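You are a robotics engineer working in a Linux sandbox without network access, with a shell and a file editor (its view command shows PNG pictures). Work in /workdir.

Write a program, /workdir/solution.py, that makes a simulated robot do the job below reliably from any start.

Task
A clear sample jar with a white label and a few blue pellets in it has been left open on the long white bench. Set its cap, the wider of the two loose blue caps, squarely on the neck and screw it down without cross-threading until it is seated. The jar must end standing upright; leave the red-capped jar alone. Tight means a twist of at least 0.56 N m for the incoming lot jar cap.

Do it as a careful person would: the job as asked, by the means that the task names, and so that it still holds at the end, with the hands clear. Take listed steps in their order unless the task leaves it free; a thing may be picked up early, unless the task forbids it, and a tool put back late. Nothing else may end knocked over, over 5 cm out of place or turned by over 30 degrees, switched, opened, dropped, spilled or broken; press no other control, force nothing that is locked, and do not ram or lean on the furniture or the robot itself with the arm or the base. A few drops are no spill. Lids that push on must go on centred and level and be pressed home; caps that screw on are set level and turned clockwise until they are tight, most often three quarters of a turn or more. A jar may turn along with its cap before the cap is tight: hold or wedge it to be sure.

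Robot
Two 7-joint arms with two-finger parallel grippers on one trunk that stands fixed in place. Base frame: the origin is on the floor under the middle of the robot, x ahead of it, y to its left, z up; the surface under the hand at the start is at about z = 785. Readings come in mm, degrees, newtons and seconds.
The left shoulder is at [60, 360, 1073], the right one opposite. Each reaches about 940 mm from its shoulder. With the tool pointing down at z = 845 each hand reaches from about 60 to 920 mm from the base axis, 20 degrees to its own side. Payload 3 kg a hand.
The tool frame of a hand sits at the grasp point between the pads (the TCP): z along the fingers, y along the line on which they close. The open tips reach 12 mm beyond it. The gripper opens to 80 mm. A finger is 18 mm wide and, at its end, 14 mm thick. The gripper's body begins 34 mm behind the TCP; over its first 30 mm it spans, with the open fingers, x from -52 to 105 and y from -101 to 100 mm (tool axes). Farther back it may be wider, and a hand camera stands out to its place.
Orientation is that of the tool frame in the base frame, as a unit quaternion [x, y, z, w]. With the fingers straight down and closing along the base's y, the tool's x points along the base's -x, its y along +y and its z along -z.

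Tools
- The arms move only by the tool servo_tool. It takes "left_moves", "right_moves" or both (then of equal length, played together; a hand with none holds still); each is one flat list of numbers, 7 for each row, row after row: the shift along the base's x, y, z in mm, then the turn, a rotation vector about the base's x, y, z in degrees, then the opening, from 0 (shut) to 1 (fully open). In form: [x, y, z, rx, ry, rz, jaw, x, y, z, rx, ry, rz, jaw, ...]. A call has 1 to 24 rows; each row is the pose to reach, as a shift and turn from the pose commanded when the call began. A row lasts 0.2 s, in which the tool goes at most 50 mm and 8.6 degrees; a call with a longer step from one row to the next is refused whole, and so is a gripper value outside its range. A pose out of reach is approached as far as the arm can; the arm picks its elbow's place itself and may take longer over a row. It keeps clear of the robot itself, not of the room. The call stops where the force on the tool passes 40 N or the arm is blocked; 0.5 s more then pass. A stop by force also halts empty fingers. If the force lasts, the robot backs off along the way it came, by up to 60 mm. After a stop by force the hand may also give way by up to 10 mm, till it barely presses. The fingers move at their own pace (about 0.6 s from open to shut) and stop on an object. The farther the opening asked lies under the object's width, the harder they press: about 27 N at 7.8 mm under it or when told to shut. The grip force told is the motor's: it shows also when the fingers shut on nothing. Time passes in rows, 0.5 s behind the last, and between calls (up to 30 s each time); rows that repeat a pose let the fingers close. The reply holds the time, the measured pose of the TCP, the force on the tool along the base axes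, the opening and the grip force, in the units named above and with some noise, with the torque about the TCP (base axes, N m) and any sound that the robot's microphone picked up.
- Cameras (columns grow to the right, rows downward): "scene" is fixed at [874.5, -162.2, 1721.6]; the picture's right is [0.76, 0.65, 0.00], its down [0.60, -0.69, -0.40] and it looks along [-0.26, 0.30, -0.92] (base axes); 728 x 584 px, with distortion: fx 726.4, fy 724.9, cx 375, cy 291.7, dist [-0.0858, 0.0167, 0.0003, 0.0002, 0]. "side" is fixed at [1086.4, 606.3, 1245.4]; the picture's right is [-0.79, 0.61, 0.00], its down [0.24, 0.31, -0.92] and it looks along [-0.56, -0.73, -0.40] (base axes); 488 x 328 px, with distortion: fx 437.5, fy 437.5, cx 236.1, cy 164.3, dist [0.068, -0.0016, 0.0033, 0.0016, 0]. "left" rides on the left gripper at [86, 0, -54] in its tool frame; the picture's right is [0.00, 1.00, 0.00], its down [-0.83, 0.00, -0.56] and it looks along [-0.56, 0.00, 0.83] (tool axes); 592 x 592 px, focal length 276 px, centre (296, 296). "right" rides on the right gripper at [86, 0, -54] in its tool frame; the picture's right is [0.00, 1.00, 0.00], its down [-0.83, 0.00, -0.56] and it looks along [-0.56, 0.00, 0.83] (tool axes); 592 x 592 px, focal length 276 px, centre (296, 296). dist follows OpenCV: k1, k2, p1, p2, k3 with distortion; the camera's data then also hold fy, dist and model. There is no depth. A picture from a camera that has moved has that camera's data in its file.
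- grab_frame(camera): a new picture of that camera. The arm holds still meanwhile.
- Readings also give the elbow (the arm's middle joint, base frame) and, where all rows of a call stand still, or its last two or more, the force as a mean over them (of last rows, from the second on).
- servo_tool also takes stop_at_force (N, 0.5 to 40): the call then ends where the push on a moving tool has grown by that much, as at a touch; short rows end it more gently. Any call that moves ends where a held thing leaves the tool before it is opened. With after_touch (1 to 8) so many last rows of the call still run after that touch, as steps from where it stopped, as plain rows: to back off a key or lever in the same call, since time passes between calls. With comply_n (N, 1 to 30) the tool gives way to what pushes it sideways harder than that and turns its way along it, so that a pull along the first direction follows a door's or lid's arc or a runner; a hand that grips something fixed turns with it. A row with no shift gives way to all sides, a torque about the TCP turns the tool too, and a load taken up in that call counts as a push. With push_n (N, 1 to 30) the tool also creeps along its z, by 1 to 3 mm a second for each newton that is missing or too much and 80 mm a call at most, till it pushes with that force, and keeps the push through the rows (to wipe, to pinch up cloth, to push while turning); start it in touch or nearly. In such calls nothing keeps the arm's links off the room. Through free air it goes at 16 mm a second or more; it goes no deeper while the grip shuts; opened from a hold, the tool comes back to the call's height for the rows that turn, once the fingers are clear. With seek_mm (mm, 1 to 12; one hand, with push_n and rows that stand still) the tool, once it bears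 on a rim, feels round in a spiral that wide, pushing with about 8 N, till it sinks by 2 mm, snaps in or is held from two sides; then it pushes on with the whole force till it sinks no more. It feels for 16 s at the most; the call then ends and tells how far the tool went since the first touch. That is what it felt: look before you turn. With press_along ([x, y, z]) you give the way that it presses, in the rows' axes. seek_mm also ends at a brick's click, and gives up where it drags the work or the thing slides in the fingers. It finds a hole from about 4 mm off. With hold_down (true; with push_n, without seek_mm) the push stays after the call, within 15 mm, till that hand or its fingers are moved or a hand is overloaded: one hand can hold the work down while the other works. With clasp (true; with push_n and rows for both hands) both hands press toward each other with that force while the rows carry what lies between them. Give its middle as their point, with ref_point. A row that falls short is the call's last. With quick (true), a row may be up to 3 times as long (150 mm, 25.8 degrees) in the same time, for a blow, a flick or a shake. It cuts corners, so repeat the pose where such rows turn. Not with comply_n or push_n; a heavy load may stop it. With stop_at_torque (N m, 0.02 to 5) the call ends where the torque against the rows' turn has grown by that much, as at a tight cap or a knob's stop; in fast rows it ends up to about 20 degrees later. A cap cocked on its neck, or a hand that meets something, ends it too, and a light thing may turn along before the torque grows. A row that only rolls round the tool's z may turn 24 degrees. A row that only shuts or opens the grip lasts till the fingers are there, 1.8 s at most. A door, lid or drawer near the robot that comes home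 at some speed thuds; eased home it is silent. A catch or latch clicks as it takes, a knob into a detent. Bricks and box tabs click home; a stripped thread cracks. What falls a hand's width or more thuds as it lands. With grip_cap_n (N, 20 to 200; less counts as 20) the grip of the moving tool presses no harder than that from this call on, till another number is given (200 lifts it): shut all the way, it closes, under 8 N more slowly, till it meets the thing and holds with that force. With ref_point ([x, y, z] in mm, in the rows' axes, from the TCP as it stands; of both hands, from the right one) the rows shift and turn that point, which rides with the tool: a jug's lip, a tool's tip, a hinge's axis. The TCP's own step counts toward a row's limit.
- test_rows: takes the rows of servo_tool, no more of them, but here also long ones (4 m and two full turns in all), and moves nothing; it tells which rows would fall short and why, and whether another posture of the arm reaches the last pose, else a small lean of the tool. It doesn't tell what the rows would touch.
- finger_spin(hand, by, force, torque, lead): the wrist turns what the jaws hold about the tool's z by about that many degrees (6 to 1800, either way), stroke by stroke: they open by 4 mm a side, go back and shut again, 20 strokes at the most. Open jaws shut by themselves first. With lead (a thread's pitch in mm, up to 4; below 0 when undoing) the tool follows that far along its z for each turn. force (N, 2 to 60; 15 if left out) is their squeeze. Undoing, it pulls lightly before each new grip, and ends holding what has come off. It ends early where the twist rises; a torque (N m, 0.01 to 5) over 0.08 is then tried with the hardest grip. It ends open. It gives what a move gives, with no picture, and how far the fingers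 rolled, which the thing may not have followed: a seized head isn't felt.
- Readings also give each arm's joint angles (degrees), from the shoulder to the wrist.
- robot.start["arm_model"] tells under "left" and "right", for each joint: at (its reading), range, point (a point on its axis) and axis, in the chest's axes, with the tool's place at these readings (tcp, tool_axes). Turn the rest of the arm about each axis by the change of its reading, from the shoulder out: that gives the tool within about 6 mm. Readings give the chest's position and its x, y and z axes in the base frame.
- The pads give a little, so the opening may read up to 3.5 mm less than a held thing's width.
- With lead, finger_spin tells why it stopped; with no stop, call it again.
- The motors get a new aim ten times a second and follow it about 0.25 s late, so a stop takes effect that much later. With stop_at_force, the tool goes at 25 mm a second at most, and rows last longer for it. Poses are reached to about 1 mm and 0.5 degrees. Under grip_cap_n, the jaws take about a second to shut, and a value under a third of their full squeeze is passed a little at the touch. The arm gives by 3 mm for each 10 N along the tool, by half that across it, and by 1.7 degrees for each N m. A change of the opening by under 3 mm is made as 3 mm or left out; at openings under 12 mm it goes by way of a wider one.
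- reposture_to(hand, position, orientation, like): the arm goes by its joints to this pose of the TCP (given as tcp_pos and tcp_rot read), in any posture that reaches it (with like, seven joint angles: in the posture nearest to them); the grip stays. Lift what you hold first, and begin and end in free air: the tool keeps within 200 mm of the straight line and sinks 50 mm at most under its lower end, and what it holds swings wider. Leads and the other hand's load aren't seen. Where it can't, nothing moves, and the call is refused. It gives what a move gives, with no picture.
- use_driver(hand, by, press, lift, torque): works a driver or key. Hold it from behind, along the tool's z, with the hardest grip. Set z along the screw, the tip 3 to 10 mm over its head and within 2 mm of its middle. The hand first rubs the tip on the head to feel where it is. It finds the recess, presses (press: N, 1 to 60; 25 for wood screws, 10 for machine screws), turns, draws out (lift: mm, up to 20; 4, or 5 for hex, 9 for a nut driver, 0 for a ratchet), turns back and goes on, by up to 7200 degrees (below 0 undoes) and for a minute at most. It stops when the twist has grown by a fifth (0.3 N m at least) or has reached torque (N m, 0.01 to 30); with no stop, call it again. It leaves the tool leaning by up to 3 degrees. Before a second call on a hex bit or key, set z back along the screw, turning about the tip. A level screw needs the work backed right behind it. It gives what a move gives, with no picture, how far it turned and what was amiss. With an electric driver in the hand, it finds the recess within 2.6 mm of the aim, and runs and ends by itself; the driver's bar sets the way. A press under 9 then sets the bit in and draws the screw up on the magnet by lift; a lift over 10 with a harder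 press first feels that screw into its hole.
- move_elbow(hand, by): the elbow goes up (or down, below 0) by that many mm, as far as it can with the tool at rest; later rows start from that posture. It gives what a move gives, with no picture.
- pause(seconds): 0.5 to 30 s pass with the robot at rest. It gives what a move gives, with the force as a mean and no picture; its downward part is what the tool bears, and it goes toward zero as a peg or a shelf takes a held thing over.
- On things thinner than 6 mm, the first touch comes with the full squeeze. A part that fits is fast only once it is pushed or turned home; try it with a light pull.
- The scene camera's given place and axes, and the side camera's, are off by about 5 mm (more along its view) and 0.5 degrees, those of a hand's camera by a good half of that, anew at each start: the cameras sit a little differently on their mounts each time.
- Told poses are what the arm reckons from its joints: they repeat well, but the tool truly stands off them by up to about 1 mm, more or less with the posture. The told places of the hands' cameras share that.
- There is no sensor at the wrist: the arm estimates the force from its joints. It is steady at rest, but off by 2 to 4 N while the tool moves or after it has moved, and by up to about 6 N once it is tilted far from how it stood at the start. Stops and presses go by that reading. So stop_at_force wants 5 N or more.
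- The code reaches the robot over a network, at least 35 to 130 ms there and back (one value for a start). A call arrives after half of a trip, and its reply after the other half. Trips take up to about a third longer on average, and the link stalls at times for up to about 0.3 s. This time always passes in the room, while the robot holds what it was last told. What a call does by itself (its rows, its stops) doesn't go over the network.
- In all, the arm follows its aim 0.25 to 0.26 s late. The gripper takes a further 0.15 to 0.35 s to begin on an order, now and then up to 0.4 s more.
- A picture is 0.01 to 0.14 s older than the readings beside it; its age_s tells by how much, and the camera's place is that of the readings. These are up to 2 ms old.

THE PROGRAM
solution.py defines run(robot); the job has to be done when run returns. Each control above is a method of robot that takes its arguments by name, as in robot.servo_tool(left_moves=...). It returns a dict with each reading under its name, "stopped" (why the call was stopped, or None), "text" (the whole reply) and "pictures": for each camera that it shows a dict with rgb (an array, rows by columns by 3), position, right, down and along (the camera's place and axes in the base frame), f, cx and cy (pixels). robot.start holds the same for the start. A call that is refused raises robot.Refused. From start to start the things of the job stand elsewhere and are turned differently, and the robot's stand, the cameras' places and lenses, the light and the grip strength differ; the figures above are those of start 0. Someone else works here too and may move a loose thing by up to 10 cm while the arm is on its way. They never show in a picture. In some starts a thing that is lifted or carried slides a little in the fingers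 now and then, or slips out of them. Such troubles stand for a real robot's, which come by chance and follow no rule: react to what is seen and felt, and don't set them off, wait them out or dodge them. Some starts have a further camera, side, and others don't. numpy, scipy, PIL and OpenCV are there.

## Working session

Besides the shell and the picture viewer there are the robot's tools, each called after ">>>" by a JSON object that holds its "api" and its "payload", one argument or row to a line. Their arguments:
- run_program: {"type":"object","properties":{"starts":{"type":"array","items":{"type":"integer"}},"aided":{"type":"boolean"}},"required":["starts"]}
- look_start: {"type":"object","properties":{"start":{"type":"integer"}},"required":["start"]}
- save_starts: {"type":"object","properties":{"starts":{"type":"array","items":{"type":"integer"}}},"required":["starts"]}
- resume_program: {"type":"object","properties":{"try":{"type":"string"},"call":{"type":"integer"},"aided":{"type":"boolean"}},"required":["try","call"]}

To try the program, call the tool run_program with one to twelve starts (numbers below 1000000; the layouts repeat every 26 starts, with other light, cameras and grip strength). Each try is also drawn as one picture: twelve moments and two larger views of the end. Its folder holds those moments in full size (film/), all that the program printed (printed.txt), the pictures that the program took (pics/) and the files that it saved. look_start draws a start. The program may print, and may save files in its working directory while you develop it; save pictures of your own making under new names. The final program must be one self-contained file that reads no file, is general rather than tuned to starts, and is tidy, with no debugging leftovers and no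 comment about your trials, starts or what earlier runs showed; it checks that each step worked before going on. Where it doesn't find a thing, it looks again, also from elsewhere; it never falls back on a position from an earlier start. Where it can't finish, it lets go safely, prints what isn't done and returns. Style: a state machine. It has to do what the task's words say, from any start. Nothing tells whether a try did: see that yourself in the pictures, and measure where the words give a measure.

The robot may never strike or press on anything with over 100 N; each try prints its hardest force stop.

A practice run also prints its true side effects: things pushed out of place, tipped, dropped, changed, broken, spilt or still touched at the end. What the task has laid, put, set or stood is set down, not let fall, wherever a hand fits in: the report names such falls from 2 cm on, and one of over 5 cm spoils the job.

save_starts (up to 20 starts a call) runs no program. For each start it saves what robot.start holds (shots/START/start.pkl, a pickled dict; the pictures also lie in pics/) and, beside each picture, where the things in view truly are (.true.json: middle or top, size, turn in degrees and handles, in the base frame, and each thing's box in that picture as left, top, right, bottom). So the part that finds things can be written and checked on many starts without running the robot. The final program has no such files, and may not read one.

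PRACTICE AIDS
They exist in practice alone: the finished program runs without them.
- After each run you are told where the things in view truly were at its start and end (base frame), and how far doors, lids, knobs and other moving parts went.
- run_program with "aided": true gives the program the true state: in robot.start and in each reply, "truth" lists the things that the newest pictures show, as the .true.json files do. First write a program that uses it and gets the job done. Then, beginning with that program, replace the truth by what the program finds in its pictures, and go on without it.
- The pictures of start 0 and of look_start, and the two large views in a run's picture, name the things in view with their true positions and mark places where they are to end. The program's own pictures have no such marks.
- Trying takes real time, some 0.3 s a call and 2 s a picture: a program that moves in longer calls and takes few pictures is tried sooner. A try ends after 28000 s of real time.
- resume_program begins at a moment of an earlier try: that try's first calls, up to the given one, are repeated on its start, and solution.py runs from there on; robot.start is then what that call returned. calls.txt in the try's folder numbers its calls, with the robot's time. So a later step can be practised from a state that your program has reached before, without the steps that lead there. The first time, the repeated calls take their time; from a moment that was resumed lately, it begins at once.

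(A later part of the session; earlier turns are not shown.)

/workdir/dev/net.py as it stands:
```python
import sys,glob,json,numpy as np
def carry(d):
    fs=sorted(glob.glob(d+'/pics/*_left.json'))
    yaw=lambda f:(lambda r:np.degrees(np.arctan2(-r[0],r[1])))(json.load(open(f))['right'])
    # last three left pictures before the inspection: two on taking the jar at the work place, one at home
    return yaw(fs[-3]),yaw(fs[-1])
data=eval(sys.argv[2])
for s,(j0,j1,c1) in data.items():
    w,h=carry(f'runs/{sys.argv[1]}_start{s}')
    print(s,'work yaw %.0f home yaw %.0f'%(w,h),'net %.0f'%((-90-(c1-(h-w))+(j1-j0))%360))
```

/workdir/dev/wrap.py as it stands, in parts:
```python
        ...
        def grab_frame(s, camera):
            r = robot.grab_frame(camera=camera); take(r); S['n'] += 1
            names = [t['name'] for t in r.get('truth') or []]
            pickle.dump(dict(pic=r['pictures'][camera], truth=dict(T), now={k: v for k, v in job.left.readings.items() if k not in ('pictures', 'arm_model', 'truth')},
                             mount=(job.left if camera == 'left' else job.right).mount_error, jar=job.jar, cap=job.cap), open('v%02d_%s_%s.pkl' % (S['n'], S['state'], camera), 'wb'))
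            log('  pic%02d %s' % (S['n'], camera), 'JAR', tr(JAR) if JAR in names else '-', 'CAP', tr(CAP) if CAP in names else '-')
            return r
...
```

>>> {"api": "run_program", "payload": {
  "starts": [1012,1013,1014,1015,1016,1017,1018,1019,1020,1021,1022,1023]
}}

```text
start 1012: the program ran to its end; ended at 145 s after 114 calls; force stops 0; side effects: none; picture: runs/040_start1012/film.png
truly, at the start (base frame, mm): incoming lot jar middle [760.0, 102.0, 827.0], turned 42.0 degrees; incoming lot jar cap middle [730.0, -100.0, 792.0], turned -90.0 degrees
truly, at the end (base frame, mm): incoming lot jar middle [759.0, 103.0, 827.0], turned 30.0 degrees; incoming lot jar cap middle [759.0, 103.0, 866.0], turned -10.0 degrees; retain jar cap middle [845.0, -435.0, 856.0], turned -90.0 degrees; test block middle [975.0, 200.0, 791.0], turned 60.0 degrees; retain jar middle [845.0, -435.0, 822.0], turned -90.0 degrees; test block middle [975.0, 140.0, 791.0], turned 78.0 degrees; test block middle [975.0, 80.0, 791.0], turned 96.0 degrees; plain bar rack middle [900.0, 540.0, 800.0], turned -90.0 degrees; colour meter power switch middle [955.0, -233.0, 829.0], turned to -0.0 degrees (shut 0.0, open 24.0); colour meter start button middle [956.0, -376.0, 830.0], slid to -0.0 (shut 0.0, open 4.0); test plaque middle [1060.0, 180.0, 787.0], turned -75.0 degrees; gloss meter button middle [930.0, -120.0, 859.0], slid to -0.0 (shut 0.0, open 4.0); moulded cap middle [880.0, -500.0, 794.0], turned -90.0 degrees; hardness tester middle [1083.0, 355.0, 935.0], turned -90.0 degrees; gloss meter middle [930.0, -120.0, 820.0], turned -90.0 degrees; colour meter calibrate button middle [1000.0, -405.0, 899.0], slid to -0.0 (shut 0.0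, open 4.0)
truly, parts that move: hardness tester power switch turns from 0 (shut) to 24 (open) degrees: -0 at the start, -0 to -0 on the way, -0 at the end; hardness tester knob slides from 0 (shut) to 28 (open) mm: -0 at the start, -0 to -0 on the way, -0 at the end; gauge top drawer slides from 0 (shut) to 410 (open) mm: 0 at the start, 0 to 0 on the way, 0 at the end; gloss meter button slides from 0 (shut) to 4 (open) mm: -0 at the start, -0 to -0 on the way, -0 at the end; colour meter power switch turns from 0 (shut) to 24 (open) degrees: -0 at the start, -0 to -0 on the way, -0 at the end; colour meter start button slides from 0 (shut) to 4 (open) mm: -0 at the start, -0 to -0 on the way, -0 at the end; colour meter calibrate button slides from 0 (shut) to 4 (open) mm: -0 at the start, -0 to -0 on the way, -0 at the end
Done: the cap is tight and the jar stands upright in its place.

start 1013: the program ran to its end; ended at 139 s after 107 calls; force stops 0; side effects: none; picture: runs/040_start1013/film.png
truly, at the start (base frame, mm): incoming lot jar middle [806.0, 148.0, 827.0], turned -118.0 degrees; incoming lot jar cap middle [780.0, -100.0, 792.0], turned -90.0 degrees; retain jar cap middle [895.0, -435.0, 856.0], turned -90.0 degrees; retain jar middle [895.0, -435.0, 822.0], turned -90.0 degrees; gloss meter button middle [980.0, -120.0, 859.0], slid to -0.0 (shut 0.0, open 4.0); colour meter power switch middle [1005.0, -233.0, 829.0], turned to -0.0 degrees (shut 0.0, open 24.0); gloss meter middle [980.0, -120.0, 820.0], turned -90.0 degrees
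truly, at the end (base frame, mm): incoming lot jar middle [806.0, 149.0, 827.0], turned -121.0 degrees; incoming lot jar cap middle [806.0, 149.0, 866.0], turned 4.0 degrees; test bar middle [950.0, 506.0, 831.0], turned -90.0 degrees; test bar middle [950.0, 540.0, 831.0], turned -90.0 degrees; test block middle [1025.0, 200.0, 791.0], turned 60.0 degrees; plain bar rack middle [950.0, 540.0, 800.0], turned -90.0 degrees; test bar middle [950.0, 574.0, 831.0], turned -90.0 degrees; retain jar cap middle [895.0, -435.0, 856.0], turned -90.0 degrees; test block middle [1025.0, 140.0, 791.0], turned 78.0 degrees; retain jar middle [895.0, -435.0, 822.0], turned -90.0 degrees; test block middle [1025.0, 80.0, 791.0], turned 96.0 degrees; hardness tester middle [1133.0, 355.0, 935.0], turned -90.0 degrees; test plaque middle [1110.0, 180.0, 787.0], turned -75.0 degrees; notched bar middle [950.0, 679.0, 831.0], turned -90.0 degrees; moulded cap middle [930.0, -500.0, 794.0], turned -90.0 degrees; colour meter power switch middle [1005.0, -233.0, 829.0], turned to -0.0 degrees (shut 0.0, open 24.0)
truly, parts that move: gloss meter button slides from 0 (shut) to 4 (open) mm: -0 at the start, -0 to -0 on the way, -0 at the end; colour meter power switch turns from 0 (shut) to 24 (open) degrees: -0 at the start, -0 to -0 on the way, -0 at the end; hardness tester knob slides from 0 (shut) to 28 (open) mm: -0 at the start, -0 to -0 on the way, -0 at the end; specimen drawer slides from 0 (shut) to 410 (open) mm: 0 at the start, 0 to 0 on the way, 0 at the end; gauge top drawer slides from 0 (shut) to 410 (open) mm: 0 at the start, 0 to 0 on the way, 0 at the end; gauge third drawer slides from 0 (shut) to 410 (open) mm: 0 at the start, 0 to 0 on the way, 0 at the end; colour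 meter start button slides from 0 (shut) to 4 (open) mm: -0 at the start, -0 to -0 on the way, -0 at the end; colour meter calibrate button slides from 0 (shut) to 4 (open) mm: -0 at the start, -0 to -0 on the way, -0 at the end
Done: the cap is tight and the jar stands upright in its place.

start 1014: the program ran to its end; ended at 154 s after 136 calls; force stops 0; side effects: none; picture: runs/040_start1014/film.png
truly, at the start (base frame, mm): incoming lot jar middle [877.0, 130.0, 827.0], turned -132.0 degrees; incoming lot jar cap middle [780.0, -100.0, 792.0], turned -90.0 degrees; retain jar cap middle [895.0, -435.0, 856.0], turned -90.0 degrees
truly, at the end (base frame, mm): incoming lot jar middle [876.0, 128.0, 827.0], turned -150.0 degrees; incoming lot jar cap middle [876.0, 128.0, 866.0], turned -6.0 degrees; hardness tester power switch middle [1080.0, 309.0, 974.0], turned to -0.0 degrees (shut 0.0, open 24.0); test block middle [1025.0, 200.0, 791.0], turned 60.0 degrees; hardness tester knob middle [1100.0, 370.0, 966.0], slid to -0.0 (shut 0.0, open 28.0); test block middle [1025.0, 140.0, 791.0], turned 78.0 degrees; plain bar rack middle [950.0, 540.0, 800.0], turned -90.0 degrees; hardness tester middle [1133.0, 355.0, 935.0], turned -90.0 degrees; test block middle [1025.0, 80.0, 791.0], turned 96.0 degrees; test plaque middle [1110.0, 180.0, 787.0], turned -75.0 degrees; retain jar cap middle [895.0, -435.0, 856.0], turned -90.0 degrees; retain jar middle [895.0, -435.0, 822.0], turned -90.0 degrees; test plaque middle [1110.0, 100.0, 787.0], turned -75.0 degrees; sample cup middle [1070.0, -10.0, 821.0], turned -90.0 degrees; test plaque middle [1200.0, 180.0, 787.0], turned -80.0 degrees; gauge top drawer middle [807.0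, -30.0, 666.0], slid to 0.0 (shut 0.0, open 410.0)
truly, parts that move: hardness tester power switch turns from 0 (shut) to 24 (open) degrees: -0 at the start, -0 to -0 on the way, -0 at the end; hardness tester knob slides from 0 (shut) to 28 (open) mm: -0 at the start, -0 to -0 on the way, -0 at the end; thickness gauge power switch turns from 0 (shut) to 24 (open) degrees: -0 at the start, -0 to -0 on the way, -0 at the end; gauge plunger slides from 0 (shut) to 40 (open) mm: 39.9 at the start, 39.9 to 39.9 on the way, 39.9 at the end; gauge top drawer slides from 0 (shut) to 410 (open) mm: 0 at the start, 0 to 0 on the way, 0 at the end; gloss meter button slides from 0 (shut) to 4 (open) mm: -0 at the start, -0 to -0 on the way, -0 at the end; colour meter power switch turns from 0 (shut) to 24 (open) degrees: -0 at the start, -0 to -0 on the way, -0 at the end; colour meter start button slides from 0 (shut) to 4 (open) mm: -0 at the start, -0 to -0 on the way, -0 at the end
Done: the cap is tight and the jar stands upright in its place.

start 1015: the program ran to its end; ended at 154 s after 145 calls; force stops 0; side effects: none; picture: runs/040_start1015/film.png
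truly, at the start (base frame, mm): incoming lot jar middle [902.0, 94.0, 827.0], turned -41.0 degrees; incoming lot jar cap middle [830.0, -100.0, 792.0], turned -90.0 degrees
truly, at the end (base frame, mm): incoming lot jar middle [902.0, 95.0, 827.0], turned -49.0 degrees; incoming lot jar cap middle [902.0, 95.0, 866.0], turned 14.0 degrees; test block middle [1075.0, 200.0, 791.0], turned 60.0 degrees; test block middle [1075.0, 140.0, 791.0], turned 78.0 degrees; test bar middle [1000.0, 506.0, 831.0], turned -90.0 degrees; test block middle [1075.0, 80.0, 791.0], turned 96.0 degrees; plain bar rack middle [1000.0, 540.0, 800.0], turned -90.0 degrees; test plaque middle [1160.0, 180.0, 787.0], turned -75.0 degrees; retain jar cap middle [945.0, -435.0, 856.0], turned -90.0 degrees; gauge top drawer middle [857.0, -30.0, 666.0], slid to 0.0 (shut 0.0, open 410.0); hardness tester middle [1183.0, 355.0, 935.0], turned -90.0 degrees; retain jar middle [945.0, -435.0, 822.0], turned -90.0 degrees; test plaque middle [1160.0, 100.0, 787.0], turned -75.0 degrees; sample cup middle [1120.0, -10.0, 821.0], turned -90.0 degrees; gloss meter button middle [1030.0, -120.0, 859.0], slid to -0.0 (shut 0.0, open 4.0); gloss meter middle [1030.0, -120.0, 820.0], turned -90.0 degrees
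truly, parts that move: hardness tester knob slides from 0 (shut) to 28 (open) mm: -0 at the start, -0 to -0 on the way, -0 at the end; gauge top drawer slides from 0 (shut) to 410 (open) mm: 0 at the start, 0 to 0 on the way, 0 at the end; gloss meter button slides from 0 (shut) to 4 (open) mm: -0 at the start, -0 to -0 on the way, -0 at the end; colour meter power switch turns from 0 (shut) to 24 (open) degrees: -0 at the start, -0 to -0 on the way, -0 at the end; colour meter start button slides from 0 (shut) to 4 (open) mm: -0 at the start, -0 to -0 on the way, -0 at the end; colour meter calibrate button slides from 0 (shut) to 4 (open) mm: -0 at the start, -0 to -0 on the way, -0 at the end
Done: the cap is tight and the jar stands upright in its place.

start 1016: the program ran to its end; ended at 131 s after 109 calls; force stops 0; side effects: none; picture: runs/040_start1016/film.png
truly, at the start (base frame, mm): incoming lot jar middle [785.0, 131.0, 827.0], turned -176.0 degrees; incoming lot jar cap middle [780.0, -100.0, 792.0], turned -90.0 degrees
truly, at the end (base frame, mm): incoming lot jar middle [786.0, 132.0, 827.0], turned 179.0 degrees; incoming lot jar cap middle [786.0, 132.0, 866.0], turned -4.0 degrees; test bar middle [950.0, 506.0, 831.0], turned -90.0 degrees; test block middle [1025.0, 200.0, 791.0], turned 60.0 degrees; retain jar cap middle [895.0, -435.0, 856.0], turned -90.0 degrees; test bar middle [950.0, 540.0, 831.0], turned -90.0 degrees; hardness tester power switch middle [1080.0, 309.0, 974.0], turned to -0.0 degrees (shut 0.0, open 24.0); plain bar rack middle [950.0, 540.0, 800.0], turned -90.0 degrees; test block middle [1025.0, 140.0, 791.0], turned 78.0 degrees; retain jar middle [895.0, -435.0, 822.0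], turned -90.0 degrees; test bar middle [950.0, 574.0, 831.0], turned -90.0 degrees; hardness tester knob middle [1100.0, 370.0, 966.0], slid to -0.0 (shut 0.0, open 28.0); test block middle [1025.0, 80.0, 791.0], turned 96.0 degrees; hardness tester middle [1133.0, 355.0, 935.0], turned -90.0 degrees; test plaque middle [1110.0, 180.0, 787.0], turned -75.0 degrees; moulded cap middle [930.0, -500.0, 794.0], turned -90.0 degrees
truly, parts that move: hardness tester power switch turns from 0 (shut) to 24 (open) degrees: -0 at the start, -0 to -0 on the way, -0 at the end; hardness tester knob slides from 0 (shut) to 28 (open) mm: -0 at the start, -0 to -0 on the way, -0 at the end; gauge top drawer slides from 0 (shut) to 410 (open) mm: 0 at the start, 0 to 0 on the way, 0 at the end; specimen drawer slides from 0 (shut) to 410 (open) mm: 0 at the start, 0 to 0 on the way, 0 at the end; thickness gauge power switch turns from 0 (shut) to 24 (open) degrees: -0 at the start, -0 to -0 on the way, -0 at the end; gloss meter button slides from 0 (shut) to 4 (open) mm: -0 at the start, -0 to -0 on the way, -0 at the end; colour meter power switch turns from 0 (shut) to 24 (open) degrees: -0 at the start, -0 to -0 on the way, -0 at the end; colour meter start button slides from 0 (shut) to 4 (open) mm: -0 at the start, -0 to -0 on the way, -0 at the end
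Done: the cap is tight and the jar stands upright in its place.

start 1017: the program ran to its end; ended at 143 s after 109 calls; force stops 0; side effects: none; picture: runs/040_start1017/film.png
truly, at the start (base frame, mm): incoming lot jar middle [747.0, 135.0, 827.0], turned -47.0 degrees; incoming lot jar cap middle [730.0, -100.0, 792.0], turned -90.0 degrees
truly, at the end (base frame, mm): incoming lot jar middle [745.0, 137.0, 827.0], turned -57.0 degrees; incoming lot jar cap middle [745.0, 137.0, 866.0], turned -3.0 degrees; retain jar cap middle [845.0, -435.0, 856.0], turned -90.0 degrees; test bar middle [900.0, 506.0, 831.0], turned -90.0 degrees; retain jar middle [845.0, -435.0, 822.0], turned -90.0 degrees; test block middle [975.0, 200.0, 791.0], turned 60.0 degrees; test bar middle [900.0, 540.0, 831.0], turned -90.0 degrees; plain bar rack middle [900.0, 540.0, 800.0], turned -90.0 degrees; test block middle [975.0, 140.0, 791.0], turned 78.0 degrees; test bar middle [900.0, 574.0, 831.0], turned -90.0 degrees; test block middle [975.0, 80.0, 791.0], turned 96.0 degrees; colour meter power switch middle [955.0, -233.0, 829.0], turned to -0.0 degrees (shut 0.0, open 24.0); colour meter start button middle [956.0, -376.0, 830.0], slid to -0.0 (shut 0.0, open 4.0); gloss meter button middle [930.0, -120.0, 859.0], slid to -0.0 (shut 0.0, open 4.0); moulded cap middle [880.0, -500.0, 794.0], turned -90.0 degrees; hardness tester middle [1083.0, 355.0, 935.0], turned -90.0 degrees
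truly, parts that move: hardness tester knob slides from 0 (shut) to 28 (open) mm: -0 at the start, -0 to -0 on the way, -0 at the end; gauge top drawer slides from 0 (shut) to 410 (open) mm: 0 at the start, 0 to 0 on the way, 0 at the end; thickness gauge power switch turns from 0 (shut) to 24 (open) degrees: -0 at the start, -0 to -0 on the way, -0 at the end; specimen drawer slides from 0 (shut) to 410 (open) mm: 0 at the start, 0 to 0 on the way, 0 at the end; gloss meter button slides from 0 (shut) to 4 (open) mm: -0 at the start, -0 to -0 on the way, -0 at the end; colour meter power switch turns from 0 (shut) to 24 (open) degrees: -0 at the start, -0 to -0 on the way, -0 at the end; colour meter start button slides from 0 (shut) to 4 (open) mm: -0 at the start, -0 to -0 on the way, -0 at the end; colour meter calibrate button slides from 0 (shut) to 4 (open) mm: -0 at the start, -0 to -0 on the way, -0 at the end
Done: the cap is tight and the jar stands upright in its place.

start 1018: the program ran to its end; ended at 143 s after 122 calls; force stops 0; side effects: none; picture: runs/040_start1018/film.png
truly, at the start (base frame, mm): incoming lot jar middle [824.0, 27.0, 827.0], turned 55.0 degrees
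truly, at the end (base frame, mm): incoming lot jar middle [823.0, 28.0, 827.0], turned 47.0 degrees; incoming lot jar cap middle [823.0, 28.0, 866.0], turned -9.0 degrees; test block middle [1075.0, 200.0, 791.0], turned 60.0 degrees; test block middle [1075.0, 140.0, 791.0], turned 78.0 degrees; test block middle [1075.0, 80.0, 791.0], turned 96.0 degrees; gauge top drawer middle [857.0, -30.0, 666.0], slid to 0.0 (shut 0.0, open 410.0); retain jar cap middle [945.0, -435.0, 856.0], turned -90.0 degrees; retain jar middle [945.0, -435.0, 822.0], turned -90.0 degrees; test plaque middle [1160.0, 180.0, 787.0], turned -75.0 degrees; gloss meter button middle [1030.0, -120.0, 859.0], slid to -0.0 (shut 0.0, open 4.0); sample cup middle [1120.0, -10.0, 821.0], turned -90.0 degrees; gloss meter middle [1030.0, -120.0, 820.0], turned -90.0 degrees; test plaque middle [1160.0, 100.0, 787.0], turned -75.0 degrees; plain bar rack middle [1000.0, 540.0, 800.0], turned -90.0 degrees; hardness tester middle [1183.0, 355.0, 935.0], turned -90.0 degrees
truly, parts that move: gauge top drawer slides from 0 (shut) to 410 (open) mm: 0 at the start, 0 to 0 on the way, 0 at the end; hardness tester power switch turns from 0 (shut) to 24 (open) degrees: -0 at the start, -0 to -0 on the way, -0 at the end; gloss meter button slides from 0 (shut) to 4 (open) mm: -0 at the start, -0 to -0 on the way, -0 at the end; hardness tester knob slides from 0 (shut) to 28 (open) mm: -0 at the start, -0 to -0 on the way, -0 at the end; colour meter power switch turns from 0 (shut) to 24 (open) degrees: -0 at the start, -0 to -0 on the way, -0 at the end; colour meter start button slides from 0 (shut) to 4 (open) mm: -0 at the start, -0 to -0 on the way, -0 at the end; gauge third drawer slides from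 0 (shut) to 410 (open) mm: 0 at the start, 0 to 0 on the way, 0 at the end; colour meter calibrate button slides from 0 (shut) to 4 (open) mm: -0 at the start, -0 to -0 on the way, -0 at the end
Done: the cap is tight and the jar stands upright in its place.

start 1019: the program ran to its end; ended at 161 s after 141 calls; force stops 0; side effects: none; picture: runs/040_start1019/film.png
truly, at the start (base frame, mm): incoming lot jar middle [828.0, 88.0, 827.0], turned -137.0 degrees; incoming lot jar cap middle [780.0, -100.0, 792.0], turned -90.0 degrees
truly, at the end (base frame, mm): incoming lot jar middle [828.0, 87.0, 827.0], turned -149.0 degrees; incoming lot jar cap middle [828.0, 87.0, 866.0], turned -5.0 degrees; test block middle [1025.0, 200.0, 791.0], turned 60.0 degrees; test block middle [1025.0, 140.0, 791.0], turned 78.0 degrees; test bar middle [950.0, 506.0, 831.0], turned -90.0 degrees; test block middle [1025.0, 80.0, 791.0], turned 96.0 degrees; retain jar cap middle [895.0, -435.0, 856.0], turned -90.0 degrees; test bar middle [950.0, 540.0, 831.0], turned -90.0 degrees; retain jar middle [895.0, -435.0, 822.0], turned -90.0 degrees; plain bar rack middle [950.0, 540.0, 800.0], turned -90.0 degrees; test plaque middle [1110.0, 180.0, 787.0], turned -75.0 degrees; hardness tester middle [1133.0, 355.0, 935.0], turned -90.0 degrees; gauge top drawer middle [807.0, -30.0, 666.0], slid to 0.0 (shut 0.0, open 410.0); test plaque middle [1110.0, 100.0, 787.0], turned -75.0 degrees; sample cup middle [1070.0, -10.0, 821.0], turned -90.0 degrees; moulded cap middle [930.0, -500.0, 794.0], turned -90.0 degrees
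truly, parts that move: hardness tester power switch turns from 0 (shut) to 24 (open) degrees: -0 at the start, -0 to -0 on the way, -0 at the end; hardness tester knob slides from 0 (shut) to 28 (open) mm: -0 at the start, -0 to -0 on the way, -0 at the end; gauge top drawer slides from 0 (shut) to 410 (open) mm: 0 at the start, 0 to 0 on the way, 0 at the end; gloss meter button slides from 0 (shut) to 4 (open) mm: -0 at the start, -0 to -0 on the way, -0 at the end; colour meter power switch turns from 0 (shut) to 24 (open) degrees: -0 at the start, -0 to -0 on the way, -0 at the end; colour meter start button slides from 0 (shut) to 4 (open) mm: -0 at the start, -0 to -0 on the way, -0 at the end; colour meter calibrate button slides from 0 (shut) to 4 (open) mm: -0 at the start, -0 to -0 on the way, -0 at the end
Done: the cap is tight and the jar stands upright in its place.

start 1020: the program ran to its end; ended at 129 s after 108 calls; force stops 0; side effects: none; picture: runs/040_start1020/film.png
truly, at the start (base frame, mm): incoming lot jar middle [875.0, 131.0, 827.0], turned 117.0 degrees; incoming lot jar cap middle [780.0, -100.0, 792.0], turned -90.0 degrees
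truly, at the end (base frame, mm): incoming lot jar middle [875.0, 132.0, 827.0], turned 115.0 degrees; incoming lot jar cap middle [875.0, 132.0, 866.0], turned -1.0 degrees; test block middle [1025.0, 200.0, 791.0], turned 60.0 degrees; test block middle [1025.0, 140.0, 791.0], turned 78.0 degrees; plain bar rack middle [950.0, 540.0, 800.0], turned -90.0 degrees; hardness tester middle [1133.0, 355.0, 935.0], turned -90.0 degrees; test block middle [1025.0, 80.0, 791.0], turned 96.0 degrees; retain jar cap middle [895.0, -435.0, 856.0], turned -90.0 degrees; test plaque middle [1110.0, 180.0, 787.0], turned -75.0 degrees; retain jar middle [895.0, -435.0, 822.0], turned -90.0 degrees; test plaque middle [1110.0, 100.0, 787.0], turned -75.0 degrees; sample cup middle [1070.0, -10.0, 821.0], turned -90.0 degrees; test plaque middle [1200.0, 180.0, 787.0], turned -80.0 degrees; moulded cap middle [930.0, -500.0, 794.0], turned -90.0 degrees; gauge top drawer middle [807.0, -30.0, 666.0], slid to 0.0 (shut 0.0, open 410.0); colour meter power switch middle [1005.0, -233.0, 829.0], turned to -0.0 degrees (shut 0.0, open 24.0)
truly, parts that move: hardness tester power switch turns from 0 (shut) to 24 (open) degrees: -0 at the start, -0 to -0 on the way, -0 at the end; hardness tester knob slides from 0 (shut) to 28 (open) mm: -0 at the start, -0 to -0 on the way, -0 at the end; thickness gauge power switch turns from 0 (shut) to 24 (open) degrees: -0 at the start, -0 to -0 on the way, -0 at the end; gauge plunger slides from 0 (shut) to 40 (open) mm: 39.9 at the start, 39.9 to 39.9 on the way, 39.9 at the end; gauge top drawer slides from 0 (shut) to 410 (open) mm: 0 at the start, 0 to 0 on the way, 0 at the end; specimen drawer slides from 0 (shut) to 410 (open) mm: 0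 at the start, 0 to 0 on the way, 0 at the end; gloss meter button slides from 0 (shut) to 4 (open) mm: -0 at the start, -0 to -0 on the way, -0 at the end; colour meter power switch turns from 0 (shut) to 24 (open) degrees: -0 at the start, -0 to -0 on the way, -0 at the end
Done: the cap is tight and the jar stands upright in its place.

start 1021: the program ran to its end; ended at 132 s after 109 calls; force stops 0; side effects: none; picture: runs/040_start1021/film.png
truly, at the start (base frame, mm): incoming lot jar middle [804.0, 25.0, 827.0], turned 60.0 degrees; incoming lot jar cap middle [780.0, -150.0, 792.0], turned -90.0 degrees; retain jar cap middle [895.0, -485.0, 856.0], turned -90.0 degrees; gloss meter button middle [980.0, -170.0, 859.0], slid to -0.0 (shut 0.0, open 4.0); retain jar middle [895.0, -485.0, 822.0], turned -90.0 degrees
truly, at the end (base frame, mm): incoming lot jar middle [803.0, 24.0, 827.0], turned 57.0 degrees; incoming lot jar cap middle [803.0, 24.0, 866.0], turned -3.0 degrees; test block middle [1025.0, 150.0, 791.0], turned 60.0 degrees; test block middle [1025.0, 90.0, 791.0], turned 78.0 degrees; test block middle [1025.0, 30.0, 791.0], turned 96.0 degrees; retain jar cap middle [895.0, -485.0, 856.0], turned -90.0 degrees; retain jar middle [895.0, -485.0, 822.0], turned -90.0 degrees; plain bar rack middle [950.0, 490.0, 800.0], turned -90.0 degrees; gauge top drawer middle [807.0, -80.0, 666.0], slid to 0.0 (shut 0.0, open 410.0); test plaque middle [1110.0, 130.0, 787.0], turned -75.0 degrees; hardness tester middle [1133.0, 305.0, 935.0], turned -90.0 degrees; test plaque middle [1110.0, 50.0, 787.0], turned -75.0 degrees; gloss meter button middle [980.0, -170.0, 859.0], slid to -0.0 (shut 0.0, open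 4.0); sample cup middle [1070.0, -60.0, 821.0], turned -90.0 degrees; colour meter power switch middle [1005.0, -283.0, 829.0], turned to -0.0 degrees (shut 0.0, open 24.0); gloss meter middle [980.0, -170.0, 820.0], turned -90.0 degrees
truly, parts that move: gloss meter button slides from 0 (shut) to 4 (open) mm: -0 at the start, -0 to -0 on the way, -0 at the end; hardness tester power switch turns from 0 (shut) to 24 (open) degrees: -0 at the start, -0 to -0 on the way, -0 at the end; hardness tester knob slides from 0 (shut) to 28 (open) mm: -0 at the start, -0 to -0 on the way, -0 at the end; gauge top drawer slides from 0 (shut) to 410 (open) mm: 0 at the start, 0 to 0 on the way, 0 at the end; colour meter power switch turns from 0 (shut) to 24 (open) degrees: -0 at the start, -0 to -0 on the way, -0 at the end; colour meter start button slides from 0 (shut) to 4 (open) mm: -0 at the start, -0 to -0 on the way, -0 at the end; colour meter calibrate button slides from 0 (shut) to 4 (open) mm: -0 at the start, -0 to -0 on the way, -0 at the end
Done: the cap is tight and the jar stands upright in its place.

start 1022: the program ran to its end; ended at 143 s after 119 calls; force stops 0; side effects: none; picture: runs/040_start1022/film.png
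truly, at the start (base frame, mm): incoming lot jar middle [781.0, 4.0, 827.0], turned -122.0 degrees; incoming lot jar cap middle [730.0, -150.0, 792.0], turned -90.0 degrees
truly, at the end (base frame, mm): incoming lot jar middle [781.0, 3.0, 827.0], turned -129.0 degrees; incoming lot jar cap middle [781.0, 3.0, 866.0], turned -8.0 degrees; test block middle [975.0, 150.0, 791.0], turned 60.0 degrees; test block middle [975.0, 90.0, 791.0], turned 78.0 degrees; test block middle [975.0, 30.0, 791.0], turned 96.0 degrees; hardness tester power switch middle [1030.0, 259.0, 974.0], turned to -0.0 degrees (shut 0.0, open 24.0); retain jar cap middle [845.0, -485.0, 856.0], turned -90.0 degrees; retain jar middle [845.0, -485.0, 822.0], turned -90.0 degrees; test bar middle [900.0, 456.0, 831.0], turned -90.0 degrees; hardness tester knob middle [1050.0, 320.0, 966.0], slid to -0.0 (shut 0.0, open 28.0); test plaque middle [1060.0, 130.0, 787.0], turned -75.0 degrees; gloss meter button middle [930.0, -170.0, 859.0], slid to -0.0 (shut 0.0, open 4.0); test bar middle [900.0, 490.0, 831.0], turned -90.0 degrees; test plaque middle [1060.0, 50.0, 787.0], turned -75.0 degrees; colour meter power switch middle [955.0, -283.0, 829.0], turned to -0.0 degrees (shut 0.0, open 24.0); gloss meter middle [930.0, -170.0, 820.0], turned -90.0 degrees
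truly, parts that move: hardness tester power switch turns from 0 (shut) to 24 (open) degrees: -0 at the start, -0 to -0 on the way, -0 at the end; hardness tester knob slides from 0 (shut) to 28 (open) mm: -0 at the start, -0 to -0 on the way, -0 at the end; gauge top drawer slides from 0 (shut) to 410 (open) mm: 0 at the start, 0 to 0 on the way, 0 at the end; gloss meter button slides from 0 (shut) to 4 (open) mm: -0 at the start, -0 to -0 on the way, -0 at the end; colour meter power switch turns from 0 (shut) to 24 (open) degrees: -0 at the start, -0 to -0 on the way, -0 at the end; colour meter start button slides from 0 (shut) to 4 (open) mm: -0 at the start, -0 to -0 on the way, -0 at the end; colour meter calibrate button slides from 0 (shut) to 4 (open) mm: -0 at the start, -0 to -0 on the way, -0 at the end
Done: the cap is tight and the jar stands upright in its place.

start 1023: the program ran to its end; ended at 139 s after 114 calls; force stops 0; side effects: none; picture: runs/040_start1023/film.png
truly, at the start (base frame, mm): incoming lot jar middle [841.0, 126.0, 827.0], turned 89.0 degrees; incoming lot jar cap middle [780.0, -100.0, 792.0], turned -90.0 degrees
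truly, at the end (base frame, mm): incoming lot jar middle [840.0, 123.0, 827.0], turned 79.0 degrees; incoming lot jar cap middle [840.0, 123.0, 866.0], turned 0.0 degrees; test bar middle [950.0, 506.0, 831.0], turned -90.0 degrees; test block middle [1025.0, 200.0, 791.0], turned 60.0 degrees; hardness tester power switch middle [1080.0, 309.0, 974.0], turned to -0.0 degrees (shut 0.0, open 24.0); test bar middle [950.0, 540.0, 831.0], turned -90.0 degrees; test block middle [1025.0, 140.0, 791.0], turned 78.0 degrees; hardness tester knob middle [1100.0, 370.0, 966.0], slid to -0.0 (shut 0.0, open 28.0); plain bar rack middle [950.0, 540.0, 800.0], turned -90.0 degrees; test bar middle [950.0, 574.0, 831.0], turned -90.0 degrees; retain jar cap middle [895.0, -435.0, 856.0], turned -90.0 degrees; test block middle [1025.0, 80.0, 791.0], turned 96.0 degrees; hardness tester middle [1133.0, 355.0, 935.0], turned -90.0 degrees; retain jar middle [895.0, -435.0, 822.0], turned -90.0 degrees; test plaque middle [1110.0, 180.0, 787.0], turned -75.0 degrees; test plaque middle [1110.0, 100.0, 787.0], turned -75.0 degrees
truly, parts that move: hardness tester power switch turns from 0 (shut) to 24 (open) degrees: -0 at the start, -0 to -0 on the way, -0 at the end; hardness tester knob slides from 0 (shut) to 28 (open) mm: -0 at the start, -0 to -0 on the way, -0 at the end; specimen drawer slides from 0 (shut) to 410 (open) mm: 0 at the start, 0 to 0 on the way, 0 at the end; gauge plunger slides from 0 (shut) to 40 (open) mm: 39.9 at the start, 39.9 to 39.9 on the way, 39.9 at the end; gauge top drawer slides from 0 (shut) to 410 (open) mm: 0 at the start, 0 to 0 on the way, 0 at the end; gloss meter button slides from 0 (shut) to 4 (open) mm: -0 at the start, -0 to -0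 on the way, -0 at the end; colour meter power switch turns from 0 (shut) to 24 (open) degrees: -0 at the start, -0 to -0 on the way, -0 at the end; colour meter start button slides from 0 (shut) to 4 (open) mm: -0 at the start, -0 to -0 on the way, -0 at the end
Done: the cap is tight and the jar stands upright in its place.
```

```bash
cd /workdir && python dev/net.py 040 "{1012:(42,30,-10),1013:(-118,-121,4),1014:(-132,-150,-6),1015:(-41,-49,14),1016:(-176,-181,-4),1017:(-47,-57,-3),1018:(55,47,-9),1019:(-137,-149,-5),1020:(117,115,-1),1021:(60,57,-3),1022:(-122,-129,-8),1023:(89,79,0)}"; cat runs/040_*/printed.txt | sort | uniq -c; md5sum solution.py runs/040_start1023/solution.py; for d in runs/040_*; do echo -n "$(ls $d/pics/*_right.png | wc -l) "; done; ls runs/040_start1014/film
```

```text
1012 work yaw 105 home yaw 105 net 268
1013 work yaw 105 home yaw 105 net 263
1014 work yaw 105 home yaw 105 net 258
1015 work yaw 105 home yaw 120 net 263
1016 work yaw 105 home yaw 105 net 269
1017 work yaw 105 home yaw 105 net 263
1018 work yaw 105 home yaw 105 net 271
1019 work yaw 105 home yaw 105 net 263
1020 work yaw 105 home yaw 105 net 269
1021 work yaw 105 home yaw 105 net 270
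1022 work yaw 105 home yaw 105 net 271
1023 work yaw 105 home yaw 105 net 260
     12 Done: the cap is tight and the jar stands upright in its place.
4f34bd24cb2571a0b720b2dc806f7749  solution.py
4f34bd24cb2571a0b720b2dc806f7749  runs/040_start1023/solution.py
10 10 16 16 10 10 10 16 10 10 10 10 00_0s.png
01_6s.png
02_21s.png
03_35s.png
04_46s.png
05_59s.png
06_78s.png
07_89s.png
08_103s.png
09_117s.png
10_138s.png
11_154s.png
```

View /workdir/runs/040_start1014/film.png

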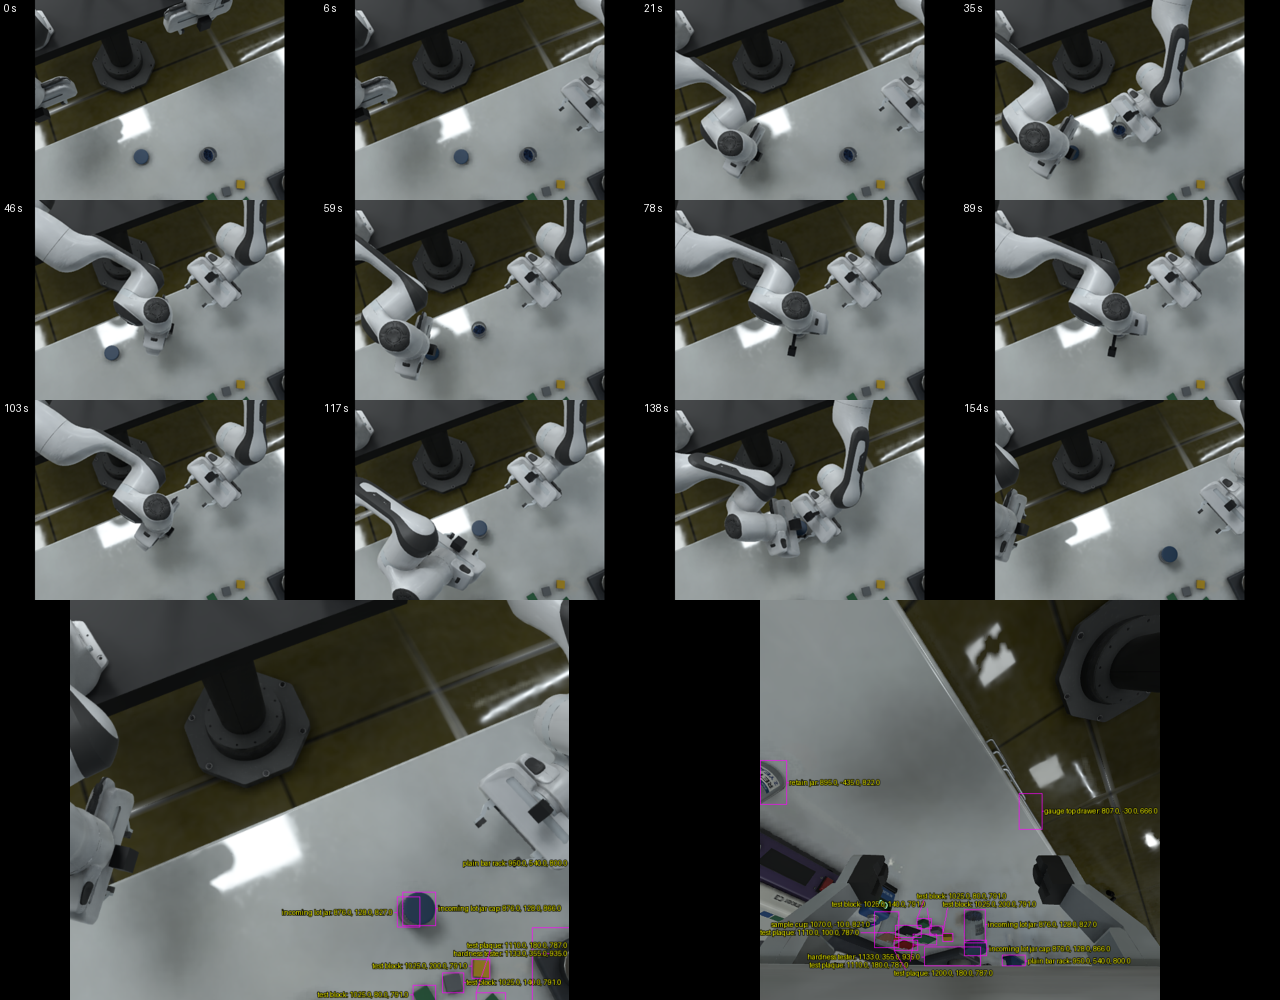

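```bash
cd /workdir && for s in 1014 1023; do python - <<EOF
L=[l.split() for l in open('runs/040_start$s/calls.txt')]
t=[float(l[1]) for l in L]
print($s,[(L[i][0],t[i],round(t[i]-t[i-1],1)) for i in range(1,len(L)-1) if 3.1<t[i]-t[i-1]<3.7 and 3.1<t[i+1]-t[i]<3.7], [(l[0],l[1],l[3][0]) for l in L[-26:-8]])
EOF
done
cp solution.py dev/final.py
cat > solution.py <<'EOF'
def run(robot):
    r = robot.grab_frame(camera='left')
    print([(t['name'], t['centre'], t['yaw'], t['tilt']) for t in r['truth'] if 'incoming' in t['name']])
    r = robot.pause(seconds=0.5)
    print(r['right_ft_torque'], r['left_ft_torque'], r['right_finger_gap'], r['left_finger_gap'])
EOF
```

```text
1014 [('96', 102.8, 3.3)] [('111', '124.8', 's'), ('112', '126.6', 's'), ('113', '128.5', 's'), ('114', '129.5', 's'), ('115', '130.4', 's'), ('116', '131.6', 's'), ('117', '132.6', 's'), ('118', '133.6', 's'), ('119', '134.6', 's'), ('120', '135.6', 's'), ('121', '136.6', 's'), ('122', '137.6', 's'), ('123', '138.6', 's'), ('124', '139.8', 's'), ('125', '141.2', 's'), ('126', '143.3', 's'), ('127', '143.4', 't'), ('128', '144.6', 's')]
1023 [('69', 81.2, 3.4)] [('89', '109.6', 's'), ('90', '110.5', 's'), ('91', '111.5', 's'), ('92', '112.6', 's'), ('93', '113.6', 's'), ('94', '114.5', 's'), ('95', '115.5', 's'), ('96', '116.7', 's'), ('97', '118.7', 's'), ('98', '120.4', 's'), ('99', '122.5', 's'), ('100', '123.5', 's'), ('101', '124.5', 's'), ('102', '125.6', 's'), ('103', '127.0', 's'), ('104', '129.4', 's'), ('105', '129.4', 't'), ('106', '130.8', 's')]
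```

>>> {"api": "resume_program", "payload": {
  "try": "040_start1014",
  "call": 95,
  "aided": true
}}

```text
start 1014: the program ran to its end; ended at 101 s after 2 calls; force stops 0; side effects: lot jar was pushed out of place; lot jar/cap is still touched; picture: runs/041_start1014/film.png
truly, at the start (base frame, mm): incoming lot jar middle [877.0, 130.0, 827.0], turned -132.0 degrees; incoming lot jar cap middle [780.0, -100.0, 792.0], turned -90.0 degrees; retain jar cap middle [895.0, -435.0, 856.0], turned -90.0 degrees
truly, at the end (base frame, mm): incoming lot jar middle [718.0, 2.0, 827.0], turned -139.0 degrees; incoming lot jar cap middle [719.0, 2.0, 869.0], turned -92.0 degrees; gloss meter button middle [980.0, -120.0, 859.0], slid to -0.0 (shut 0.0, open 4.0); gloss meter middle [980.0, -120.0, 820.0], turned -90.0 degrees; test block middle [1025.0, 80.0, 791.0], turned 96.0 degrees; test block middle [1025.0, 140.0, 791.0], turned 78.0 degrees; sample cup middle [1070.0, -10.0, 821.0], turned -90.0 degrees; colour meter power switch middle [1005.0, -233.0, 829.0], turned to -0.0 degrees (shut 0.0, open 24.0); test block middle [1025.0, 200.0, 791.0], turned 60.0 degrees; white reference tile middle [1080.0, -120.0, 789.0], turned -90.0 degrees; test plaque middle [1110.0, 100.0, 787.0], turned -75.0 degrees; hardness tester power switch middle [1080.0, 309.0, 974.0], turned to -0.0 degrees (shut 0.0, open 24.0); test plaque middle [1110.0, 180.0, 787.0], turned -75.0 degrees
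truly, parts that move: hardness tester power switch turns from 0 (shut) to 24 (open) degrees: -0 at the start, -0 to -0 on the way, -0 at the end; hardness tester knob slides from 0 (shut) to 28 (open) mm: -0 at the start, -0 to -0 on the way, -0 at the end; thickness gauge power switch turns from 0 (shut) to 24 (open) degrees: -0 at the start, -0 to -0 on the way, -0 at the end; gauge plunger slides from 0 (shut) to 40 (open) mm: 39.9 at the start, 39.9 to 39.9 on the way, 39.9 at the end; gloss meter button slides from 0 (shut) to 4 (open) mm: -0 at the start, -0 to -0 on the way, -0 at the end; gauge top drawer slides from 0 (shut) to 410 (open) mm: 0 at the start, 0 to 0 on the way, 0 at the end; colour meter power switch turns from 0 (shut) to 24 (open) degrees: -0 at the start, -0 to -0 on the way, -0 at the end; gauge third drawer slides from 0 (shut) to 410 (open) mm: 0 at the start, 0 to 0 on the way, 0 at the end
[('incoming lot jar', [718.0, 2.0, 827.0], -139.0, 0), ('incoming lot jar cap', [718.0, 2.0, 869.0], -92.0, 0)]
[0.01, 0.24, -0.16] [0.02, -0.17, -0.41] 54.8 80.0
```

>>> {"api": "resume_program", "payload": {
  "try": "040_start1014",
  "call": 123,
  "aided": true
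}}

```text
start 1014: the program ran to its end; ended at 140 s after 2 calls; force stops 0; side effects: lot jar was pushed out of place; lot jar is still touched; lot jar/cap is still touched; picture: runs/042_start1014/film.png
truly, at the start (base frame, mm): incoming lot jar middle [877.0, 130.0, 827.0], turned -132.0 degrees; incoming lot jar cap middle [780.0, -100.0, 792.0], turned -90.0 degrees; retain jar cap middle [895.0, -435.0, 856.0], turned -90.0 degrees
truly, at the end (base frame, mm): incoming lot jar middle [720.0, 2.0, 828.0], turned -152.0 degrees; incoming lot jar cap middle [720.0, 2.0, 866.0], turned -9.0 degrees; gloss meter button middle [980.0, -120.0, 859.0], slid to -0.0 (shut 0.0, open 4.0); gloss meter middle [980.0, -120.0, 820.0], turned -90.0 degrees; test block middle [1025.0, 80.0, 791.0], turned 96.0 degrees; test block middle [1025.0, 140.0, 791.0], turned 78.0 degrees; sample cup middle [1070.0, -10.0, 821.0], turned -90.0 degrees; test block middle [1025.0, 200.0, 791.0], turned 60.0 degrees; colour meter power switch middle [1005.0, -233.0, 829.0], turned to -0.0 degrees (shut 0.0, open 24.0); white reference tile middle [1080.0, -120.0, 789.0], turned -90.0 degrees; test plaque middle [1110.0, 100.0, 787.0], turned -75.0 degrees; test plaque middle [1110.0, 180.0, 787.0], turned -75.0 degrees
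truly, parts that move: gloss meter button slides from 0 (shut) to 4 (open) mm: -0 at the start, -0 to -0 on the way, -0 at the end; colour meter power switch turns from 0 (shut) to 24 (open) degrees: -0 at the start, -0 to -0 on the way, -0 at the end; hardness tester power switch turns from 0 (shut) to 24 (open) degrees: -0 at the start, -0 to -0 on the way, -0 at the end; colour meter calibrate button slides from 0 (shut) to 4 (open) mm: -0 at the start, -0 to -0 on the way, -0 at the end
[('incoming lot jar', [720.0, 2.0, 828.0], -152.0, 0), ('incoming lot jar cap', [720.0, 2.0, 866.0], -9.0, 0)]
[0.19, -0.16, 0.79] [-0.02, -0.03, -1.25] 54.8 53.6
```

```bash
cd /workdir && cp dev/final.py solution.py && md5sum solution.py dev/main.py
```

```text
4f34bd24cb2571a0b720b2dc806f7749  solution.py
4f34bd24cb2571a0b720b2dc806f7749  dev/main.py
```

>>> {"api": "run_program", "payload": {
  "starts": [1024,1025]
}}

```text
start 1024: the program ran to its end; ended at 138 s after 108 calls; force stops 0; side effects: none; picture: runs/043_start1024/film.png
truly, at the start (base frame, mm): incoming lot jar middle [851.0, 21.0, 827.0], turned -94.0 degrees; incoming lot jar cap middle [780.0, -150.0, 792.0], turned -90.0 degrees
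truly, at the end (base frame, mm): incoming lot jar middle [853.0, 21.0, 827.0], turned -101.0 degrees; incoming lot jar cap middle [853.0, 21.0, 866.0], turned -3.0 degrees; test block middle [1025.0, 150.0, 791.0], turned 60.0 degrees; test block middle [1025.0, 90.0, 791.0], turned 78.0 degrees; test block middle [1025.0, 30.0, 791.0], turned 96.0 degrees; test bar middle [950.0, 456.0, 831.0], turned -90.0 degrees; test plaque middle [1110.0, 130.0, 787.0], turned -75.0 degrees; test bar middle [950.0, 490.0, 831.0], turned -90.0 degrees; hardness tester middle [1133.0, 305.0, 935.0], turned -90.0 degrees; plain bar rack middle [950.0, 490.0, 800.0], turned -90.0 degrees; retain jar cap middle [895.0, -485.0, 856.0], turned -90.0 degrees; test plaque middle [1110.0, 50.0, 787.0], turned -75.0 degrees; gauge top drawer middle [807.0, -80.0, 666.0], slid to 0.0 (shut 0.0, open 410.0); sample cup middle [1070.0, -60.0, 821.0], turned -90.0 degrees; test bar middle [950.0, 524.0, 831.0], turned -90.0 degrees; retain jar middle [895.0, -485.0, 822.0], turned -90.0 degrees
truly, parts that move: hardness tester power switch turns from 0 (shut) to 24 (open) degrees: -0 at the start, -0 to -0 on the way, -0 at the end; hardness tester knob slides from 0 (shut) to 28 (open) mm: -0 at the start, -0 to -0 on the way, -0 at the end; gauge top drawer slides from 0 (shut) to 410 (open) mm: 0 at the start, 0 to 0 on the way, 0 at the end; gloss meter button slides from 0 (shut) to 4 (open) mm: -0 at the start, -0 to -0 on the way, -0 at the end; colour meter power switch turns from 0 (shut) to 24 (open) degrees: -0 at the start, -0 to -0 on the way, -0 at the end; colour meter start button slides from 0 (shut) to 4 (open) mm: -0 at the start, -0 to -0 on the way, -0 at the end; colour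 meter calibrate button slides from 0 (shut) to 4 (open) mm: -0 at the start, -0 to -0 on the way, -0 at the end
Done: the cap is tight and the jar stands upright in its place.

start 1025: the program ran to its end; ended at 204 s after 164 calls; force stops 0; side effects: none; picture: runs/043_start1025/film.png
truly, at the start (base frame, mm): incoming lot jar middle [722.0, 7.0, 827.0], turned 35.0 degrees; incoming lot jar cap middle [730.0, -100.0, 792.0], turned -90.0 degrees; retain jar cap middle [845.0, -435.0, 856.0], turned -90.0 degrees; gloss meter button middle [930.0, -120.0, 859.0], slid to -0.0 (shut 0.0, open 4.0)
truly, at the end (base frame, mm): incoming lot jar middle [722.0, 6.0, 827.0], turned 27.0 degrees; incoming lot jar cap middle [722.0, 6.0, 866.0], turned -1.0 degrees; retain jar cap middle [845.0, -435.0, 856.0], turned -90.0 degrees; retain jar middle [845.0, -435.0, 822.0], turned -90.0 degrees; test block middle [975.0, 200.0, 791.0], turned 60.0 degrees; test block middle [975.0, 140.0, 791.0], turned 78.0 degrees; gauge top drawer middle [757.0, -30.0, 666.0], slid to 0.0 (shut 0.0, open 410.0); test block middle [975.0, 80.0, 791.0], turned 96.0 degrees; colour meter power switch middle [955.0, -233.0, 829.0], turned to -0.0 degrees (shut 0.0, open 24.0); colour meter start button middle [956.0, -376.0, 830.0], slid to -0.0 (shut 0.0, open 4.0); gloss meter button middle [930.0, -120.0, 859.0], slid to -0.0 (shut 0.0, open 4.0); moulded cap middle [880.0, -500.0, 794.0], turned -90.0 degrees; gloss meter middle [930.0, -120.0, 820.0], turned -90.0 degrees; colour meter calibrate button middle [1000.0, -405.0, 899.0], slid to -0.0 (shut 0.0, open 4.0); sample cup middle [1020.0, -10.0, 821.0], turned -90.0 degrees; test plaque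 middle [1060.0, 180.0, 787.0], turned -75.0 degrees
truly, parts that move: gloss meter button slides from 0 (shut) to 4 (open) mm: -0 at the start, -0 to -0 on the way, -0 at the end; gauge top drawer slides from 0 (shut) to 410 (open) mm: 0 at the start, 0 to 0 on the way, 0 at the end; hardness tester knob slides from 0 (shut) to 28 (open) mm: -0 at the start, -0 to -0 on the way, -0 at the end; colour meter power switch turns from 0 (shut) to 24 (open) degrees: -0 at the start, -0 to -0 on the way, -0 at the end; colour meter start button slides from 0 (shut) to 4 (open) mm: -0 at the start, -0 to -0 on the way, -0 at the end; gauge third drawer slides from 0 (shut) to 410 (open) mm: 0 at the start, 0 to 0 on the way, 0 at the end; colour meter calibrate button slides from 0 (shut) to 4 (open) mm: -0 at the start, -0 to -0 on the way, -0 at the end
SET_CAP: the right hand lost its hold
Done: the cap is tight and the jar stands upright in its place.
```

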